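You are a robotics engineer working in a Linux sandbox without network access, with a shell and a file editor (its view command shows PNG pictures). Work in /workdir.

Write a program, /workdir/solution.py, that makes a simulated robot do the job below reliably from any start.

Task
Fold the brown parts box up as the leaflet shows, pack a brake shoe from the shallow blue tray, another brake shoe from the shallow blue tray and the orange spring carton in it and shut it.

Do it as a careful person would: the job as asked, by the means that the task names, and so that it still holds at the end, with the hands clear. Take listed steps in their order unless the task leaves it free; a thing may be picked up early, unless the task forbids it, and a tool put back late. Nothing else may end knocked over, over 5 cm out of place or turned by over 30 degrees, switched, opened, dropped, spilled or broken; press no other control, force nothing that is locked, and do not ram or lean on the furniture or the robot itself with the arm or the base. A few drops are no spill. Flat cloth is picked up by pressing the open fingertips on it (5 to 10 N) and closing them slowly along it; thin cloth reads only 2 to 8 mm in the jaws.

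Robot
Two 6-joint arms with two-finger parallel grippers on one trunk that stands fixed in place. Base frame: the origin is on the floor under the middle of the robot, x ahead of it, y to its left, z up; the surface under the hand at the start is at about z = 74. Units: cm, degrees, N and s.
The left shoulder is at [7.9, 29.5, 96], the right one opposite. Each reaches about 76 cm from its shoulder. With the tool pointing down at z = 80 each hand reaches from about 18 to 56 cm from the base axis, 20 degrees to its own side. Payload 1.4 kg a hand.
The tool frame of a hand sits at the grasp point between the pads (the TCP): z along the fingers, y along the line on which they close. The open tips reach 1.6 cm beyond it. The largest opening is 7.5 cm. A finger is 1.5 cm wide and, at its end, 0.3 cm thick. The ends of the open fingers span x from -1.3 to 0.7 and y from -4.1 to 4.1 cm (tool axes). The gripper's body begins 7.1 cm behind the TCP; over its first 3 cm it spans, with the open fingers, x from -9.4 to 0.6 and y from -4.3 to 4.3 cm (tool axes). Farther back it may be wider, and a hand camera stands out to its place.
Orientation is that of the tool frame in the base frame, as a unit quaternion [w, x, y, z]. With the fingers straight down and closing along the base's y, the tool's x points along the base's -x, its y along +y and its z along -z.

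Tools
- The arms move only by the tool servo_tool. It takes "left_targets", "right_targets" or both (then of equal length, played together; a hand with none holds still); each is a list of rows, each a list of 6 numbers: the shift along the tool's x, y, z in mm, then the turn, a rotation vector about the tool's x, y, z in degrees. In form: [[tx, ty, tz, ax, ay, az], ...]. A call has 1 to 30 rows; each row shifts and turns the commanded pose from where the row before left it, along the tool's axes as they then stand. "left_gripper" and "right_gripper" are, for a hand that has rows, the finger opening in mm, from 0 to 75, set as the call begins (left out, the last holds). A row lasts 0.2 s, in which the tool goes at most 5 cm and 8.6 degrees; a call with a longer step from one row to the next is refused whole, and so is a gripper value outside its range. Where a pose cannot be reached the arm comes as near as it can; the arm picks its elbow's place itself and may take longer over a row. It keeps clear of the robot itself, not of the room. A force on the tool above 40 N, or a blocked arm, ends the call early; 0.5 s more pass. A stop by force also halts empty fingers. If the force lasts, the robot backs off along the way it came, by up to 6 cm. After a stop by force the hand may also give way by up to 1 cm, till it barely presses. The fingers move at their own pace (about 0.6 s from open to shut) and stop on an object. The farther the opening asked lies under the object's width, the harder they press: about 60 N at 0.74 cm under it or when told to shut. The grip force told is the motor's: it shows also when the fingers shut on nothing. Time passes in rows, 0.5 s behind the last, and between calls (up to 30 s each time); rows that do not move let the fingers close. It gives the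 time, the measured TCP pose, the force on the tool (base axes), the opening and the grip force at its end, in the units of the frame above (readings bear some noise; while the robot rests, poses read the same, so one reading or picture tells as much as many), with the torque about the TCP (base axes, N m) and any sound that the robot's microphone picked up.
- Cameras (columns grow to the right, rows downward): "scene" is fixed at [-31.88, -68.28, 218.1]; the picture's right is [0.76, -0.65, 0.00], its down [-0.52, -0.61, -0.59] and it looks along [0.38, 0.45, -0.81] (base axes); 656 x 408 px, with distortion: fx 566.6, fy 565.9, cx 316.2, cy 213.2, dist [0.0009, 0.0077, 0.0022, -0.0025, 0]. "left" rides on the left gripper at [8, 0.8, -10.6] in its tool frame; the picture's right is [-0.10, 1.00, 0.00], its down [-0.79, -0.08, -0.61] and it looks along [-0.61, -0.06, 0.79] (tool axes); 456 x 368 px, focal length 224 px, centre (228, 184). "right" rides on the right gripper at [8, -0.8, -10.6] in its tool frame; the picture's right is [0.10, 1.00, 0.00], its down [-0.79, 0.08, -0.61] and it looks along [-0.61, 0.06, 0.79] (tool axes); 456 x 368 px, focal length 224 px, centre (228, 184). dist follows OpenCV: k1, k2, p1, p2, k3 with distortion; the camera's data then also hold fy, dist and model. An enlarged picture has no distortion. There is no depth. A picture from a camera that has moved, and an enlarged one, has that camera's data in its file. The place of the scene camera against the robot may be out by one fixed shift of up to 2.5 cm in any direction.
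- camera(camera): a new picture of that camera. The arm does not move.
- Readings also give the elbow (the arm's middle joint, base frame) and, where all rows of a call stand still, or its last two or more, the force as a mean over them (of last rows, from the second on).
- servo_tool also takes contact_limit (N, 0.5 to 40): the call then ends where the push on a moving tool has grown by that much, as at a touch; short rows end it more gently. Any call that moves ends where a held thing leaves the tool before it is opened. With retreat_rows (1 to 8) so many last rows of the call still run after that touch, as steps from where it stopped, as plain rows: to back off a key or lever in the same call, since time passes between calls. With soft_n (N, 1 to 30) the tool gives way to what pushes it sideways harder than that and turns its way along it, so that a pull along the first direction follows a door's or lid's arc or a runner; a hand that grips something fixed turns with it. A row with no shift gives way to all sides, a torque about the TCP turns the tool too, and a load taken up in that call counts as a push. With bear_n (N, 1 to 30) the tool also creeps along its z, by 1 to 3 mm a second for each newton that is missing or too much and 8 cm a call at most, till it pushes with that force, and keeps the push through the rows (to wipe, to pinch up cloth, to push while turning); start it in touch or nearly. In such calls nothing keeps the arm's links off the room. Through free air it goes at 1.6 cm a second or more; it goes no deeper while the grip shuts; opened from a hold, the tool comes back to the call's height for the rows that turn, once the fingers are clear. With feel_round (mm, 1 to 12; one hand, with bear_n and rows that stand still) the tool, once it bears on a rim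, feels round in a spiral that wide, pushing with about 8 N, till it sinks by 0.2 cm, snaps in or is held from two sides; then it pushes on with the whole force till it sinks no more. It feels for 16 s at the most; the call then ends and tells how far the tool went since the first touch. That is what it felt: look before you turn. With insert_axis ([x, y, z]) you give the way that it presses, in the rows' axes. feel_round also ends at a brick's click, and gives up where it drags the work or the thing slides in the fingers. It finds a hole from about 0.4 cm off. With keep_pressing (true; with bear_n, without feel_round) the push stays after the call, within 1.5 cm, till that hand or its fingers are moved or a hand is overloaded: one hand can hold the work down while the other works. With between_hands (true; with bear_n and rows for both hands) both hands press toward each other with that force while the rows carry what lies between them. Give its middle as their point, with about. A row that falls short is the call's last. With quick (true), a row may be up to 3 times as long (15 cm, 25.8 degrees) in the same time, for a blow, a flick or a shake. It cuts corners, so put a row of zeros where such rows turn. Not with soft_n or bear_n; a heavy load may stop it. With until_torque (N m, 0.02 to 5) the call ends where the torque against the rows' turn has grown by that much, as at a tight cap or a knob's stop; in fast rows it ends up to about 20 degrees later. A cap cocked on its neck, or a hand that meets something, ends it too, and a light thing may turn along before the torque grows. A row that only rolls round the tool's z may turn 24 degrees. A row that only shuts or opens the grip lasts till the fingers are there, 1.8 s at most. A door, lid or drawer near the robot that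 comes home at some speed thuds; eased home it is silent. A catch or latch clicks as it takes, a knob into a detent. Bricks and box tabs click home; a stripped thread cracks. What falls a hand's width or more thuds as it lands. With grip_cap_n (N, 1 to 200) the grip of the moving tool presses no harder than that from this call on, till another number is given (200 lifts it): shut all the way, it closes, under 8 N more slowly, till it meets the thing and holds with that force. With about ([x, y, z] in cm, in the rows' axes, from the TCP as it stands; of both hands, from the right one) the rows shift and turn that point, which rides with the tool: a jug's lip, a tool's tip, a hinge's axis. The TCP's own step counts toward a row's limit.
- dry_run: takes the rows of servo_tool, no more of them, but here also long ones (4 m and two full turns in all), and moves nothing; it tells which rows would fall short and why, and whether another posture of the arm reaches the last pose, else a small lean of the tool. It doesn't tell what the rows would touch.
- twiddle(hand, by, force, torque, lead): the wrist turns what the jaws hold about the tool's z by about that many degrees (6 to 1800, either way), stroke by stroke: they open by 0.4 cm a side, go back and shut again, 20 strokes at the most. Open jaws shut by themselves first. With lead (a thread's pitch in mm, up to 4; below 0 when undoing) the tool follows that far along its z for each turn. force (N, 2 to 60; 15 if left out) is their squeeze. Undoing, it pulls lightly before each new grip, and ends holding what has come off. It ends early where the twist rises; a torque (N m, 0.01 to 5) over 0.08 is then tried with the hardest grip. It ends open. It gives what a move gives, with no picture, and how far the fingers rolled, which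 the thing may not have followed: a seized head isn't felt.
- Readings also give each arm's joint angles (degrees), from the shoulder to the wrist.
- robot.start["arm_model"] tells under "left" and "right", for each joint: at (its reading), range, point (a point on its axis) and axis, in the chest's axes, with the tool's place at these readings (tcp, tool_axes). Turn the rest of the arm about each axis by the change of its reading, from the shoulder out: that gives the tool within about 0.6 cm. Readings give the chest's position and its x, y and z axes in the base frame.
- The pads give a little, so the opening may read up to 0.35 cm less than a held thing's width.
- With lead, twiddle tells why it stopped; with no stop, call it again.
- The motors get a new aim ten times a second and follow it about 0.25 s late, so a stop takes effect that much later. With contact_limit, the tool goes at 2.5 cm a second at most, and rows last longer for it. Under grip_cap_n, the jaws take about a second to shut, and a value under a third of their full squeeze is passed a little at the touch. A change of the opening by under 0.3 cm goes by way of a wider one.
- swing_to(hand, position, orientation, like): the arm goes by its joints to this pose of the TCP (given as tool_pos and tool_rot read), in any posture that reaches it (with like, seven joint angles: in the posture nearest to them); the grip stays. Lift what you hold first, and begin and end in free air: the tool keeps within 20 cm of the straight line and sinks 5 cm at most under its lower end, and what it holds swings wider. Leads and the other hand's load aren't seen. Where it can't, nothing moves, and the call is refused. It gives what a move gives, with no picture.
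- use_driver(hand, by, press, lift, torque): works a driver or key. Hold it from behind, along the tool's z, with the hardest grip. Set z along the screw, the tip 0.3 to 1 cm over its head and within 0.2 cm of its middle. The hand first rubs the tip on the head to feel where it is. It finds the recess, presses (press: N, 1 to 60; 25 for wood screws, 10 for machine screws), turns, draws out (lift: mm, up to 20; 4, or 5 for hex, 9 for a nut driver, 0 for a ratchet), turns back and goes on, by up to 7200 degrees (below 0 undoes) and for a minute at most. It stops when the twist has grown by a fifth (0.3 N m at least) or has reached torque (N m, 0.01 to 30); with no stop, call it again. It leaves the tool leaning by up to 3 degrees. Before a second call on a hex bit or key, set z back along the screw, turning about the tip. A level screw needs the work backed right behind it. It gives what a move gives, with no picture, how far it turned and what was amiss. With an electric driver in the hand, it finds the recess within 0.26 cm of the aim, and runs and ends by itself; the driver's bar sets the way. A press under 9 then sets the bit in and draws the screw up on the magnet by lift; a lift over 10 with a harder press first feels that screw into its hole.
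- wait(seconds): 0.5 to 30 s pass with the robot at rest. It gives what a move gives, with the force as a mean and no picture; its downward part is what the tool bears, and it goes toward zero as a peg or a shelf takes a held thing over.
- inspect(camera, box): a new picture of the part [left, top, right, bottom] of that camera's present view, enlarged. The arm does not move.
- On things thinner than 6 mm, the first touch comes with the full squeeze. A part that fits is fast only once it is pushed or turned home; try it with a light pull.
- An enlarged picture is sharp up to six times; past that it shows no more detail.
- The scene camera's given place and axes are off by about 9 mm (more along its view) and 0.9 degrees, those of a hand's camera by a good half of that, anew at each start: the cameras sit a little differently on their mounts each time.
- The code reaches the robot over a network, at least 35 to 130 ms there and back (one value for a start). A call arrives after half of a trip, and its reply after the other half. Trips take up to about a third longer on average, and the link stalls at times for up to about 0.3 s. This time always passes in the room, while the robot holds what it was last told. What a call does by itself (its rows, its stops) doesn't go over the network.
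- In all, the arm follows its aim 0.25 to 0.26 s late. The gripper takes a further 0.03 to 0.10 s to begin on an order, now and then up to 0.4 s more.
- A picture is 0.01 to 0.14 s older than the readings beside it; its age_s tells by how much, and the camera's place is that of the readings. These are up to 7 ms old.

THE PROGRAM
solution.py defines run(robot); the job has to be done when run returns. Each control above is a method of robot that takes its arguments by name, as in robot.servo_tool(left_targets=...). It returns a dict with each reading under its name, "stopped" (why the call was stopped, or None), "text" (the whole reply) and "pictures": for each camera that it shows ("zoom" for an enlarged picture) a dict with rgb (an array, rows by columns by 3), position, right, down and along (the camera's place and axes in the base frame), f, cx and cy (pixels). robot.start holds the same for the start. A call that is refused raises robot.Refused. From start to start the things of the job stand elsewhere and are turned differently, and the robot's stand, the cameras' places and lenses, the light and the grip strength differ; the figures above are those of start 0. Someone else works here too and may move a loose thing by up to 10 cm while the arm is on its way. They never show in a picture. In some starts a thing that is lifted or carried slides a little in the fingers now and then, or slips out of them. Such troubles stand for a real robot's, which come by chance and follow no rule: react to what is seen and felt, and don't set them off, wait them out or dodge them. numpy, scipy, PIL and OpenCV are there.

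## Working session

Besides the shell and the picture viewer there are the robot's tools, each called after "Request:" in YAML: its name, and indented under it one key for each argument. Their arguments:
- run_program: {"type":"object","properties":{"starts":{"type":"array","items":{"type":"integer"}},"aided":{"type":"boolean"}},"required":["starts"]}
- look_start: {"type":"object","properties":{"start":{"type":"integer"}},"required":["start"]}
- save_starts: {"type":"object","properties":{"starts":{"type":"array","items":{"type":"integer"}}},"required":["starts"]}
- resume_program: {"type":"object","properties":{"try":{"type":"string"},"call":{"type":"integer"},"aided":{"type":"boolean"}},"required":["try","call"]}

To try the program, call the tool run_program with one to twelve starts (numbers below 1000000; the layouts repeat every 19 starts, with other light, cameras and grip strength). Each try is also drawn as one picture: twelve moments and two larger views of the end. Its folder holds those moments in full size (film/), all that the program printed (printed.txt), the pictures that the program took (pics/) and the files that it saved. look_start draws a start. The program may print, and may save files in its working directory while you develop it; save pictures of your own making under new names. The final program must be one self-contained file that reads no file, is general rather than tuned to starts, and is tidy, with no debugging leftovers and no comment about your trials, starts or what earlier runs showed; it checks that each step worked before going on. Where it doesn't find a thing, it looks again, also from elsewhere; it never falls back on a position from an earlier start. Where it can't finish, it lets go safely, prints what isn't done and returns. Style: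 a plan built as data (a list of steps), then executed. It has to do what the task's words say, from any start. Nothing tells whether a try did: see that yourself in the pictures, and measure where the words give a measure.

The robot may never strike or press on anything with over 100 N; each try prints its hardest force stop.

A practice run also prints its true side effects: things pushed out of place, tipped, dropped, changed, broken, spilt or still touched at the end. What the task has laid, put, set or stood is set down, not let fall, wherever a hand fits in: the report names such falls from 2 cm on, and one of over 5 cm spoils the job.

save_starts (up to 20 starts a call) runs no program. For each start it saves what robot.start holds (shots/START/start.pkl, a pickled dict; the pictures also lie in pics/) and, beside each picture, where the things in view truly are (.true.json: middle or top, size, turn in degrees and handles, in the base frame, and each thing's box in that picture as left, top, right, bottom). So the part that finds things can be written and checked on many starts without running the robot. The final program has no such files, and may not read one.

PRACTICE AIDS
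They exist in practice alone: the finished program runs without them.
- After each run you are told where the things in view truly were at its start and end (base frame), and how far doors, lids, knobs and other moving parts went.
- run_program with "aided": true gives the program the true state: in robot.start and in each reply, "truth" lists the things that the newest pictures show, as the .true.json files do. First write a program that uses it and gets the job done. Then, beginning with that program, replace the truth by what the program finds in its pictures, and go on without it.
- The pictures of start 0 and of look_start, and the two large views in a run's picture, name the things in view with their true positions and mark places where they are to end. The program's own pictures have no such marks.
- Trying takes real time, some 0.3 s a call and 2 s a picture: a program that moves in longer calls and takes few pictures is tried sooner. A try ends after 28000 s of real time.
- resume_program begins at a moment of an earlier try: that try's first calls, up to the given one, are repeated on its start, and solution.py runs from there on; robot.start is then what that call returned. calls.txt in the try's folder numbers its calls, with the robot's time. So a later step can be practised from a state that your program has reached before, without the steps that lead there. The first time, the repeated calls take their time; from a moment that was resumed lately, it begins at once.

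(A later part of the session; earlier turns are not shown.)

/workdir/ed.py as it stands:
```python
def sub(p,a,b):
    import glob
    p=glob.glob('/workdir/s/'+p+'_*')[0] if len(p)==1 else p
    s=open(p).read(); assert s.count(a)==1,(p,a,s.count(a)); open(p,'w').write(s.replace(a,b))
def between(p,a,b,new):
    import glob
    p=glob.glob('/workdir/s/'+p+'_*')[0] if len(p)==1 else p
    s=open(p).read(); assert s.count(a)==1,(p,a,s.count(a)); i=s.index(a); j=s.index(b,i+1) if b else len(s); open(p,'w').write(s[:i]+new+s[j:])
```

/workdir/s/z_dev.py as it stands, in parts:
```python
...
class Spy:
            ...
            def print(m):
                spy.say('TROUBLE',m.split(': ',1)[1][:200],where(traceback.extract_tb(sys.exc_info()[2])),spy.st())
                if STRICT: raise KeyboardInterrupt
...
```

```bash
cd /workdir && cat s/g_pack.py s/p_plan.py s/z_dev.py
```

```text
# ---------------------------------------------------------------- packing

class Part:
    """A kind of thing to pack. Its pose is x, y and yaw of where it is gripped; the jaws close along its own y."""
    CELL, FLOOR, HEIGHT = 0.2, 0.4, 2.0

    def __init__(self):
        points = np.argwhere(self.drawn(self.outline))[:, ::-1] - 45
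        points = points[~(points % 2).any(axis=1)] * self.CELL
        self.body = np.vstack([self.outline, points])
        self.jaws = np.array([(x, side * (self.width / 2 + 0.5)) for x in (-1.3, 0, 1.3) for side in (1, -1)])

    @staticmethod
    def placed(points, pose):
        return points @ rot(UP, pose[2])[:2, :2].T + pose[:2]

    def drawn(self, outline):
        return cv2.fillPoly(np.zeros((91, 91), np.float32), [np.int32((outline / self.CELL + 45) * 16)], 1, shift=4)

    def likeness(self, marks, yaw, foot):
        """How well each third of the part stands out from what is around it, if its foot shows `foot` from its top."""
        layers = [self.drawn(self.placed(self.outline, (*foot * share, yaw))) for share in np.linspace(0, 1, 5)]
        whole = np.max(layers, axis=0)
        inside, around = whole if self.marked_sides else layers[0], cv2.dilate(whole, np.ones((9, 9))) - whole
        thirds = np.digitize((np.indices(whole.shape).T - 45) @ (cos(yaw), sin(yaw)) * self.CELL, (-2.2, 2.2))
        stencils = [inside * third / inside[third].sum() - around * third / around[third].sum()
                    for third in (thirds == index for index in range(3))]
        scores = [cv2.matchTemplate(marks, stencil, cv2.TM_CCORR) for stencil in stencils]
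        return (np.mean(scores, axis=0) + np.min(scores, axis=0)) / 2

    def locate(self, view, middle, radius, taken):
        """The pose of the best match within `radius` of `middle` and off the points `taken`, or None."""
        pose, yaws = np.array([*middle[:2], 0.0]), np.arange(0, 360, 12)
        for _ in range(3):
            steps = np.arange(-radius - 9, radius + 9.1, self.CELL)
            grid = np.stack(np.meshgrid(pose[0] + steps, pose[1] + steps, TABLE + self.FLOOR + self.HEIGHT), -1)[:, :, 0]
            *colours, free = [sample(picture, view.project(grid)) for picture in (*view.colours, view.free)]
            marks = np.float32(self.marks(np.maximum(colours, 1), free > 0.99))
            for point in taken:
                cv2.circle(marks, np.int32((point - grid[0, 0, :2]) / self.CELL).tolist(), 2, 0, -1)
            foot = (view.position[:2] - pose[:2]) * self.HEIGHT / (view.position[2] - TABLE)
            score, (column, row), yaw = max(cv2.minMaxLoc(self.likeness(marks, yaw, foot))[1::2] + (yaw,) for yaw in yaws)
            pose = np.array([*grid[row + 45, column + 45, :2], yaw])
            radius, yaws = 2, yaw + np.arange(-12, 13, 2)
        return pose if score > self.least else None


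class Shoe(Part):
    """A half ring of light metal, gripped across the middle of its arc."""
    name, width, squeeze, gap, least, marked_sides = 'brake shoe', 1.9, 40, 0.8, 0.6, False
    outline = np.array([(4.7 * cos(angle), 4.8 * sin(angle) - 4.0) for angle in range(0, 181, 6)]
                       + [(3.1 * cos(angle), 3.1 * sin(angle) - 4.0) for angle in range(180, -1, -6)])

    @staticmethod
    def marks(colours, free):
        light, tint = np.log(colours.min(axis=0)), np.abs(np.log(colours[0] / colours[2]))
        around = cv2.morphologyEx(np.where(free, light, 9), cv2.MORPH_OPEN, np.ones((13, 13)))
        return np.clip((light - around - 0.1) / 0.25, 0, 1) * np.clip((0.45 - tint) / 0.15, 0, 1) * free


class Carton(Part):
    """An orange block with a white band."""
    name, width, squeeze, gap, least, marked_sides = 'spring carton', 4.0, 20, 1.0, 0.45, True
    outline = np.array([(3.75, 2), (-3.75, 2), (-3.75, -2), (3.75, -2)])

    @staticmethod
    def marks(colours, free):
        red, green, blue = colours
        hue = (green - blue) / np.maximum(red - blue, 1)
        orange = np.clip((0.19 - np.abs(hue - 0.29)) / 0.05, 0, 1) * np.clip((0.92 - blue / red) / 0.06, 0, 1) * free
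        brightest = cv2.dilate(cv2.erode(orange * red, np.ones((3, 3))), np.ones((21, 21)))
        return np.maximum(orange, (colours.min(axis=0) > 0.72 * brightest) & (brightest > 90) & free)


class Pack(Step):
    """The right hand finds a part, picks it up and sets it down in a free place in the box."""
    LOOKOUTS = [(30, -17), (41, -17), (30, -3), (41, -5), (32, -31)]
    PITCHES = range(0, 33, 4)
    ROOM = np.array([(-8.3, -6.3), (8.3, 7.5)])  # the floor that the lid's wings and flap leave free

    def act(self):
        pose = None
        for _ in range(8):
            guess = self.find() if pose is None else pose
            self.right.travel(self.plan(guess)[0].shifted(6 * UP), grip=7.5)
            pose = self.part.locate(View(self.right), guess, 3, self.taken())
            if pose is None or np.linalg.norm((pose - guess)[:2]) > 1.5:
                continue
            pick, pitch, slot = self.plan(pose)
            if self.pick_up(pick, pose) and self.bring(pick, pitch, slot) and self.check(pitch, slot):
                self.finished = True
                return
            pose = None

    def packed(self):
        return np.vstack([np.zeros((0, 2)), *self.bench.packed])

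    def taken(self):
        return self.part.placed(self.packed(), self.box.values)

    def find(self):
        places = [Aim(np.array([x, y, TABLE + 19]), axes_from(-UP - 0.2 * X, -X)) for x, y in self.LOOKOUTS]
        for aim in places + [self.box.aim((0, -7, 15), 0.3 * Y - UP, -Y)]:
            self.right.travel(aim, grip=7.5)
            pose = self.part.locate(View(self.right), aim.point - 4 * aim.axes[:, 0], 22, self.taken())
            if pose is not None:
                return pose
        raise Trouble(f'no {self.part.name} is to be seen')

    def aim(self, pose, height, pitch, sway=0):
        """The jaws astride a part, with the hand leaning by `pitch` along it and by `sway` across it."""
        axes = rot(UP, pose[2]) @ rot(X, sway) @ axes_from((-sin(pitch), 0, -cos(pitch)), X)
        lowest = 0.75 * sin(pitch) + (self.part.width / 2 + 0.5) * abs(sin(sway))
        return Aim(np.array([*pose[:2], TABLE + height + lowest]) + axes[:, 2] * (0.6, 0.6, 0), axes)

    def over(self, slot, height, pitch):
        return self.aim((*self.box.place((*slot[:2], 0))[:2], slot[2] + self.box['yaw']), height, pitch)

    def free_slot(self, yaw):
        """The place in the box that keeps a gap to what is packed and leaves the most room for the rest."""
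        part, packed = self.part, self.packed()

        def merit(slot):
            body = part.placed(part.body, slot)
            if np.any(body < self.ROOM[0]) or np.any(body > self.ROOM[1]) or abs(slot[0]) + part.width / 2 > 7.2:
                return -np.inf
            if not packed.size:
                return abs(body[:, 0].mean()) - 0.1 * slot[1]
            gap = tree.query(np.vstack([body, part.placed(part.jaws, slot)]))[0].min()
            return 50 * min(gap, part.gap) + np.sign(packed[0, 0]) * slot[0] - 0.25 * slot[1]

        tree = spatial.KDTree(packed)
        return max(itertools.product(np.arange(-6.2, 6.3, 0.2), np.arange(-2.5, 3.6, 0.5), [yaw]), key=merit)

    def plan(self, pose):
        """The grasp that brings the part to its slot most nearly level; gives it, the hand's pitch there and the slot."""
        choices = []
        for flip in (0, 180):
            slot = (*self.free_slot(flip - 90)[:2], -90)
            least = next((pitch for pitch in self.PITCHES if self.right.room(*[self.over(slot, up, pitch) for up in (0, 7.5)]) > 5), 36)
            choices += [(abs(sway) + max(least - pitch, 0) + pitch / 5, flip, pitch, sway, max(least, pitch), slot)
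                        for sway in range(-28, 29, 4) for pitch in self.PITCHES]
        for _, flip, pitch, sway, last_pitch, slot in sorted(choices):
            pick = self.aim(pose + (0, 0, flip), self.part.FLOOR + 0.3, pitch, sway)
            if self.right.room(pick, pick.shifted(6 * UP)) > 3:
                self.droop = 4 * sin(last_pitch - pitch)
                return pick, last_pitch, slot
        raise Trouble(f'the {self.part.name} lies out of reach')

    def holding(self):
        return abs(self.right.opening - self.part.width) < 0.9

    def pick_up(self, pick, pose):
        arm, part = self.right, self.part
        arm.travel(pick.shifted(3 * UP), height=0, grip=part.width + 2.8)
        arm.move(pick.shifted(0.8 * UP), pace=1)
        arm.move(pick, pace=0.25, rest=1)
        arm.move(grip=0, cap=part.squeeze, rest=3)
        if not self.holding():
            arm.move(grip=part.width + 2.8)
            arm.move(pick.shifted(6 * UP))
            return False
        solid = [(*point, TABLE + up) for point in part.placed(part.outline, pose) for up in (0, part.FLOOR + part.HEIGHT)]
        arm.load = [(solid - pick.about(ZERO)) @ pick.axes]
        return True

    def set_down(self, aim):
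        arm = self.right
        arm.move(aim.shifted(1.2 * UP), pace=1.2)
        arm.move(aim.shifted(-0.2 * UP).pushing(-2 * UP), pace=0.2, rest=1)
        arm.load = []
        arm.move(grip=arm.opening + 0.9, rest=1)
        arm.move(aim.shifted(0.5 * UP), aim.shifted(2.5 * UP), pace=0.6)
        arm.move(aim.shifted(7 * UP))

    def bring(self, pick, pitch, slot):
        """Carries the part low over the table, over the front wall and down into the box; False if it slips out."""
        arm = self.right
        try:
            if np.abs(self.box.local(pick.point)[:2]).max() > 18:
                arm.travel(self.over((slot[0], -17, -90), 4, pitch), height=4)
            arm.travel(self.over((slot[0], -13, -90), 7.5, pitch), height=7.5)
            self.bench.look(arm)
            arm.move(self.over(slot, 7.5, pitch))
            self.set_down(self.over(slot, CARD + 0.3 + self.droop, pitch))
        except Trouble:
            if not self.holding():
                return False
            if arm.load:
                arm.travel(pick.shifted(2 * UP), height=7.5)
                self.set_down(pick)
            raise
        finally:
            arm.load = []
        return True

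    def check(self, pitch, slot):
        """Whether the part is seen to lie where it is not in the lid's way."""
        self.right.move(self.over((slot[0], slot[1] - 4, -90), 9, pitch), grip=7.5, rest=1)
        self.bench.look(self.right)
        pose = self.part.locate(View(self.right), self.box.place((*slot[:2], 0)), 3, self.taken())
        if pose is None:
            return False
        body = self.part.placed(self.part.body, (*self.box.local(np.array([*pose[:2], TABLE]))[:2], pose[2] - self.box['yaw']))
        if np.any(body < self.ROOM[0] - 0.6) or np.any(body > self.ROOM[1] + 0.6):
            return False
        self.bench.packed.append(body)
        return True


# ---------------------------------------------------------------- the plan

PLAN = [
    ('find the box', FindBox, {}),
    ('calibrate the left arm', Calibrate, dict(hand='left', over=8, middle=6, camera=-X, turned=0)),
    ('draw the box clear of the robot', Fetch,
     dict(panel='right side', along=ZERO, camera=Y, place=(38.5, 22, 0))),
    ('fold up the left side', FoldUp,
     dict(panel='left side', along=ZERO, camera=Y, moment=0.85, slide=14, place=(38, 22, 0), leave=(36, 22, 0))),
    ('fold up the right side', FoldUp,
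     dict(panel='right side', along=-4 * Y, camera=Y, moment=0.85, slide=2, place=(34, 20, 10), leave=(37, 23, 0))),
    ('calibrate the right arm', Calibrate, dict(hand='right', over=-13, middle=-11, camera=-Y, turned=45)),
    ('break in the inner wall', Crack, dict(panel='inner wall', along=ZERO, camera=-X, least=13)),
    ('turn in the right back ear', Ear, dict(panel='right back ear', hand='left', radius=4.6)),
    ('turn in the left back ear', Ear, dict(panel='left back ear', hand='left', radius=3.2)),
    ('turn in the right front ear', Ear, dict(panel='right front ear', hand='left', radius=4.6)),
    ('turn in the left front ear', Ear, dict(panel='left front ear', hand='right', radius=4.2)),
    ('roll the front wall over and lock its tabs', FrontWall, {}),
    ('fold up the left wing', FoldUp,
     dict(panel='left lid wing', along=Y, camera=-Y, peak=156, moment=0.5, slide=14,
          at=(38.5, 20, 0), place=(38, 20, 0), leave=(35, 20, 0))),
    ('fold up the right wing', FoldUp,
     dict(panel='right lid wing', along=Y, camera=-Y, peak=156, moment=0.5, slide=2, place=(34, 20, -8), leave=(36, 19, 0))),
    ('break in the flap', Crack, dict(panel='lid flap', along=-3 * X, camera=-X, at=(36, 19, 0))),
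    ('raise the back wall and lid', RaiseLid, dict(panel='lid flap', along=ZERO, camera=-X, place=(33.8, 14, -3))),
    ('pack a brake shoe', Pack, dict(part=Shoe())),
    ('pack another brake shoe', Pack, dict(part=Shoe())),
    ('pack the spring carton', Pack, dict(part=Carton())),
    ('shut the lid', Shut, {}),
]
ATTEMPTS = 4


def carry_out(bench, what, step):
    troubled = False
    for _ in range(ATTEMPTS):
        try:
            if troubled:
                bench.survey()
            troubled = False
            if not step.done():
                step.prepare()
                step.act()
            if step.done():
                return True
        except (Trouble, bench.robot.Refused) as trouble:
            print(f'{what}: {trouble}')
            bench.let_go()
            bench.box.doubts = np.minimum(2.5 * bench.box.doubts, 40)
            troubled = bench.found_x is not None
    return False


def run(robot):
    bench = Bench(robot)
    for index, (what, kind, settings) in enumerate(PLAN):
        if not carry_out(bench, what, kind(bench, **settings)):
            bench.let_go()
            print('Not done: ' + '; '.join(step[0] for step in PLAN[index:]))
            return
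    print('The box is folded, packed and shut.')


import sys,pickle,time,traceback,base64,zlib
np.set_printoptions(suppress=True,precision=1,linewidth=200)
SHORT={'x':'x','y':'y','yaw':'yaw','right side':'RS','left side':'LS','right front ear':'rfe','left front ear':'lfe','right back ear':'rbe','left back ear':'lbe','front wall':'FW','wall top':'WT','inner wall':'IW','back wall':'BW','lid':'LID','right lid wing':'rw','left lid wing':'lw','lid flap':'flap'}
class Spy:
    def __init__(self,robot):
        self.r=robot; self.start=robot.start; self.Refused=robot.Refused; self.T={}; self.n=0; self.log=open('log.txt','w'); self.data=[]; self.pics=[]; self.bench=None; self.trace=[]; self.note(robot.start)
    def note(self,r):
        if 'time' in r: self.last=r
        self.now={t['name'].replace('brown parts box ',''):t for t in r.get('truth') or []}; self.T.update(self.now); self.all=r.get('truth') or []
        if r.get('heard'): self.say('   HEARD',r['heard'])
    def say(self,*a):
        print('[%d]'%self.n,*[round(x,2) if isinstance(x,float) else x for x in a],file=self.log,flush=True)
    def __getattr__(self,k):
        f=getattr(self.r,k)
        def g(**kw):
            r=f(**kw); self.n+=k!='dry_run'; self.note(r)
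            if k in ('camera','inspect'): self.pics.append(r)
            elif self.bench:
                b=self.bench; A=[]
                for a in b.arms:
                    old=a.read,a.opening,a.heard; a.take(r); A.append((a.name+'_targets' in kw,b.box.local(a.aim.point),b.box.local(a.present(a.aim).point),a.opening,np.array(r[a.name+'_wrist_force']),rotvec(a.present(a.aim).axes@a.aim.axes.T))); a.read,a.opening,a.heard=old
                self.trace.append(dict(n=self.n,where=where(),truth=self.truth(),fresh=[k in self.now or k in POSE for k in STATE],tilt=self.T.get('brown parts box',{}).get('tilt'),belief=b.box.values.copy(),arms=A,parts=[(t['name'][:5],t['centre'],t['yaw'],t['tilt']) for t in self.all if 'shoe' in t['name'] or 'carton' in t['name']]))
            if r.get('stopped') and 'left the tool' not in r['stopped']: self.say('   STOP',r['stopped'][:100],where())
            return r
        return g
    def truth(self):
        T=self.T; b=T.get('brown parts box')
        if not b: return None
        piv={'back wall':(0,9.15),'front wall':(0,-9.15),'left side':(-9.65,0),'right side':(9.65,0)}
        r=sum((complex(*T[k]['pivot'][:2])-complex(*b['centre'][:2]))*complex(*piv[k]).conjugate() for k in piv if k in self.now)
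        yaw=float(np.clip(np.degrees(np.angle(r)),b['yaw']-.5,b['yaw']+.5)) if r else b['yaw']
        return np.array([*b['centre'][:2],yaw]+[T.get(k,{}).get('now',0) for k in STATE[3:]])
    def st(self,keys=None):
        t=self.truth()
        if t is None: return ''
        return '%s t%s '%(t[:3],self.T['brown parts box']['tilt'])+' '.join('%s%s=%.0f'%(SHORT[k],'' if k in self.now else '?',v) for k,v in zip(STATE[3:],t[3:]) if (SHORT[k] in keys.split() if keys else abs(v)>1.5))
def where(tb=None):
    return '>'.join('%s:%d'%(f.name,f.lineno) for f in (tb or traceback.extract_stack()) if 'solution' in f.filename and f.name not in ('g','where','run','carry_out','play','wrap','<module>'))
def state(b):
    return dict(arms=[{k:v for k,v in vars(a).items() if k not in ('robot','other','reply','aim')}|dict(aim=tuple(a.aim)) for a in b.arms],values=b.box.values.copy(),loose=b.box.loose.copy(),doubts=b.box.doubts.copy(),spread=b.sight.spread.copy(),
        bench={k:v for k,v in vars(b).items() if k not in ('robot','box','arms','left','right','sight')})
def restore(b,s):
    for a,d in zip(b.arms,s['arms']): vars(a).update(d); a.aim=Aim(*d['aim'])
    b.box.values,b.box.doubts,b.sight.spread=s['values'].copy(),s['doubts'].copy(),s['spread'].copy(); vars(b).update(s['bench']); b.box.loose=s.get('loose',b.box.loose)
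def after(cls,name,fn):
    old=getattr(cls,name)
    def wrap(s,*a,**k):
        r=old(s,*a,**k); fn(s,r,*a); return r
    setattr(cls,name,wrap)
def packed(n): return [{k:({c:dict(p,rgb=cv2.imencode('.png',p['rgb'])[1]) for c,p in x.items()} if k=='pictures' else x) for k,x in r.items()} for r in spy.pics[-n:]]
def run(robot):
    global spy,print
    spy=Spy(robot); FIRST=0
    if SAVED: spy.start=spy.wait(seconds=.5)
    bench=Bench(spy); t0=time.time(); shown=np.zeros(17); P=print
    if SAVED:
        c,FIRST,s=min(((c,f,pickle.loads(s)) for c,f,s in pickle.loads(zlib.decompress(base64.b64decode(SAVED)))),key=lambda e:sum(np.linalg.norm(a.read[0]-d['read'][0]) for a,d in zip(bench.arms,e[2]['arms'])))
        restore(bench,s); spy.n+=c
    spy.bench=bench; fit0=Sight.fit
    def fit(s,views,doubts):
        pre=pickle.dumps(state(bench)); ok=fit0(s,views,doubts); t=spy.truth(); v=bench.box.values
        spy.data.append(dict(n=spy.n,state=pre,replies=packed(len(views)),doubts=doubts,truth=t,fresh=[k in spy.now or k in POSE for k in STATE],ok=ok))
        e=v-t if t is not None else 0*v
        ch=[i for i in range(3,17) if abs(v[i]-shown[i])>2.5 or (abs(e[i])>3 and STATE[i] in spy.now)]; shown[ch]=v[ch]
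        spy.say('  look' if ok else '  LOOK FAILED',v[:3],'' if t is None else 'e%s'%e[:3],*['%s=%.0f'%(SHORT[STATE[i]],v[i])+('(%+.0f)'%e[i] if abs(e[i])>1.5 else '') for i in ch],'q%.2f,%.2f,%d'%s.quality)
        return ok
    Sight.fit=fit
    after(Crease,'grip',lambda s,r:spy.say('   held',s.held_at))
    lk0=Part.likeness; loc0=Part.locate; SC=[]
    def lk(s,*a): r=lk0(s,*a); SC.append(r.max()); return r
    def loc(s,view,middle,radius,taken):
        p=loc0(s,view,middle,radius,taken); tr=[np.array([*(np.array(t['centre'])+('shoe' in s.name)*1.5*rot(UP,t['yaw'])[:,1])[:2],t['yaw']]) for t in spy.all if s.name in t['name']]
        spy.data.append(dict(n=spy.n,state=pickle.dumps(state(bench)),replies=packed(1),part=type(s).__name__,args=(middle,radius,taken),truth=tr))
        spy.say('  part %.2f'%max(SC[-13:]),p,'e%s'%wrapped(min((p-t for t in tr),key=lambda e:np.hypot(*e[:2])),180) if tr and p is not None else ''); return p
    Part.likeness=lk; Part.locate=loc
    after(Pack,'pick_up',lambda s,r,*a:spy.say('   opening',s.right.opening))
    after(Pack,'bring',lambda s,r,pick,pitch,slot:spy.say('   brought' if r else '   LOST',pitch,s.box.place((*slot[:2],0))[:2]))
    exec(HOOKS,globals())
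    states={}
    try:
        for index,(what,kind,settings) in list(enumerate(PLAN))[FIRST:LAST]:
            states[index]=(spy.n,pickle.dumps(state(bench))); spy.say('STEP',index,what,'t=%.0f/%.0f'%(spy.last['time'],time.time()-t0))
            step=kind(bench,**settings)
            def print(m):
                spy.say('TROUBLE',m.split(': ',1)[1][:200],where(traceback.extract_tb(sys.exc_info()[2])),spy.st())
                if STRICT: raise KeyboardInterrupt
            if not carry_out(bench,what,step): spy.say('FAILED',what); break
        else: states[index+1]=(spy.n,pickle.dumps(state(bench))); spy.say('ALL DONE')
    except KeyboardInterrupt: pass
    except Exception: spy.say(traceback.format_exc()[-900:])
    spy.camera(camera='scene'); spy.say('END',spy.st(),'t=%.0f/%.0f'%(spy.last['time'],time.time()-t0))
    pickle.dump(spy.trace,open('trace.pkl','wb')); pickle.dump(states,open('states.pkl','wb')); pickle.dump(spy.data,open('looks.pkl','wb'))
    P(' '*3000)
```

```bash
cd /workdir && python3 - <<'E'
from ed import *
sub('z',"print('[%d]'%self.n,*[round(x,2) if isinstance(x,float) else x for x in a],file=self.log,flush=True)","self.log.write(' '.join(str(x) for x in ['[%d]'%self.n]+[round(x,2) if isinstance(x,float) else x for x in a])+'\\n'); self.log.flush()")
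sub('z',"    P(' '*3000)","")
E
cat b.py; ./b.py last=1
```

```text
#!/usr/bin/env python3
"""b.py [final] | [last=N] [from=TRY:STEP] [strict] [hooks=file]"""
import sys,glob,pickle,base64,zlib,py_compile
A=dict((a.split('=')+[''])[:2] for a in sys.argv[1:])
src=''.join(open(f).read() for f in sorted(glob.glob('/workdir/s/[a-y]_*.py')))
if 'final' not in A:
    S=[]
    for e in A['from'].split(',') if 'from' in A else []:
        t,first=e.split(':'); first=int(first); d=glob.glob(f'/workdir/runs/{t}*')[0]
        call,saved=pickle.load(open(d+'/states.pkl','rb'))[first]; print(d.split('/')[-1],'call',call); S.append((call,int(A.get('step',first)),saved))
    saved=S and base64.b64encode(zlib.compress(pickle.dumps(S)))
    src+=open('/workdir/s/z_dev.py').read()+f"\nLAST,STRICT={A.get('last')},{'strict' in A}\nSAVED={saved!r}\nHOOKS={open(A['hooks']).read() if 'hooks' in A else ''!r}\n"
open(A.get('out','/workdir/solution.py'),'w').write(src); py_compile.compile(A.get('out','/workdir/solution.py'),doraise=True)
```

Request:
run_program:
  starts: [38]
  aided: true

```text
start 38: the program ran to its end; ended at 10 s after 6 calls; force stops 0; side effects: none; picture: runs/090_start38/film.png
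truly, at the start (base frame, cm): brown parts box middle [37.0, 21.0, 74.1], turned 15.0 degrees; brake shoe middle [42.2, -13.1, 75.4], turned -86.0 degrees; brown parts box inside top [37.0, 21.2, 74.3], turned 15.0 degrees; brake shoe middle [32.7, -13.1, 75.4], turned -93.0 degrees; orange spring carton middle [23.2, -13.2, 75.4], turned -93.0 degrees; shallow blue tray middle [32.7, -13.1, 74.5], turned -89.0 degrees; brown parts box left side middle [25.2, 18.0, 74.1], turned to 0.0 degrees (shut 90.0, open 0.0); brown parts box left front ear middle [28.2, 6.6, 74.1], turned to -0.0 degrees (shut 90.0, open 0.0); brown parts box inner wall middle [41.4, 4.1, 74.1], turned to -0.0 degrees (shut 90.0, open 0.0); brown parts box front wall middle [40.0, 9.7, 74.1], turned to -0.0 degrees (shut 90.0, open 0.0); brown parts box wall top middle [40.7, 6.9, 74.1], turned to -0.0 degrees (shut 90.0, open 0.0); brown parts box left back ear middle [22.3, 29.3, 74.1], turned to 0.0 degrees (shut 90.0, open 0.0); brown parts box back wall middle [34.1, 32.4, 74.1], turned to -0.0 degrees (shut 90.0, open 0.0); brown parts box right side middle [48.9, 24.1, 74.1], turned to 0.0 degrees (shut 90.0, open 0.0); brown parts box right front ear middle [51.8, 12.7, 74.1], turned to -0.0 degrees (shut 90.0, open 0.0); brown parts box right back ear middle [45.9, 35.4, 74.1], turned to 0.0 degrees (shut 90.0, open 0.0)
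truly, at the end (base frame, cm): brown parts box middle [37.0, 21.0, 74.1], turned 15.0 degrees; brake shoe middle [42.2, -13.1, 75.4], turned -86.0 degrees; brown parts box inside top [37.0, 21.2, 74.3], turned 15.0 degrees; brake shoe middle [32.7, -13.1, 75.4], turned -93.0 degrees; orange spring carton middle [23.2, -13.2, 75.4], turned -93.0 degrees; shallow blue tray middle [32.7, -13.1, 74.5], turned -89.0 degrees; brown parts box back wall middle [34.1, 32.4, 74.1], turned to -0.0 degrees (shut 90.0, open 0.0); brown parts box left back ear middle [22.3, 29.3, 74.1], turned to 0.0 degrees (shut 90.0, open 0.0); brown parts box lid middle [31.3, 43.2, 74.1], turned to 0.0 degrees (shut 90.0, open 0.0); brown parts box left lid wing middle [20.4, 40.7, 74.1], turned to 0.0 degrees (shut 90.0, open 0.0); green t-shirt middle [30.5, -48.3, 79.3], its own corners (two of the hem, then the upper outer ends) [[37.1, -47.4, 74.6], [35.9, -44.8, 74.5], [39.2, -48.5, 74.5], [32.7, -37.7, 79.8]], the middle of its top edge [27.3, -44.6, 84.7], 11% lying open; brown parts box right back ear middle [45.9, 35.4, 74.1], turned to 0.0 degrees (shut 90.0, open 0.0); brown parts box left side middle [25.2, 18.0, 74.1], turned to 0.0 degrees (shut 90.0, open 0.0); brown parts box right lid wing middle [42.0, 46.4, 74.1], turned to 0.0 degrees (shut 90.0, open 0.0); brown parts box lid flap middle [28.6, 53.6, 74.1], turned to 0.0 degrees (shut 90.0, open 0.0); brown parts box right side middle [48.9, 24.1, 74.1], turned to 0.0 degrees (shut 90.0, open 0.0)
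truly, parts that move: brown parts box left side turns from 90 (shut) to 0 (open) degrees: 0 at the start, 0 to 0 on the way, 0 at the end; brown parts box left front ear turns from 90 (shut) to 0 (open) degrees: -0 at the start, -0 to -0 on the way, -0 at the end; brown parts box inner wall turns from 90 (shut) to 0 (open) degrees: -0 at the start, -0 to -0 on the way, -0 at the end; brown parts box front wall turns from 90 (shut) to 0 (open) degrees: -0 at the start, -0 to -0 on the way, -0 at the end; brown parts box wall top turns from 90 (shut) to 0 (open) degrees: -0 at the start, -0 to -0 on the way, -0 at the end; brown parts box left back ear turns from 90 (shut) to 0 (open) degrees: 0 at the start, 0 to 0 on the way, 0 at the end; brown parts box back wall turns from 90 (shut) to 0 (open) degrees: -0 at the start, -0 to -0 on the way, -0 at the end; brown parts box right side turns from 90 (shut) to 0 (open) degrees: 0 at the start, 0 to 0 on the way, 0 at the end
```

```bash
cd /workdir && cat runs/090_start38/log.txt; ls runs/090_start38; ./b.py
```

```text
[0] STEP 0 find the box t=0/0
[5]   look [36.1 21.1 14. ] e[-0.9  0.1 -0.6] q0.99,0.89,398
[5] ALL DONE
[6] END [37.  21.  14.6] t0  t=7/9
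calls.txt
film
film.png
log.txt
looks.pkl
pics
printed.txt
solution.py
states.pkl
trace.pkl
```

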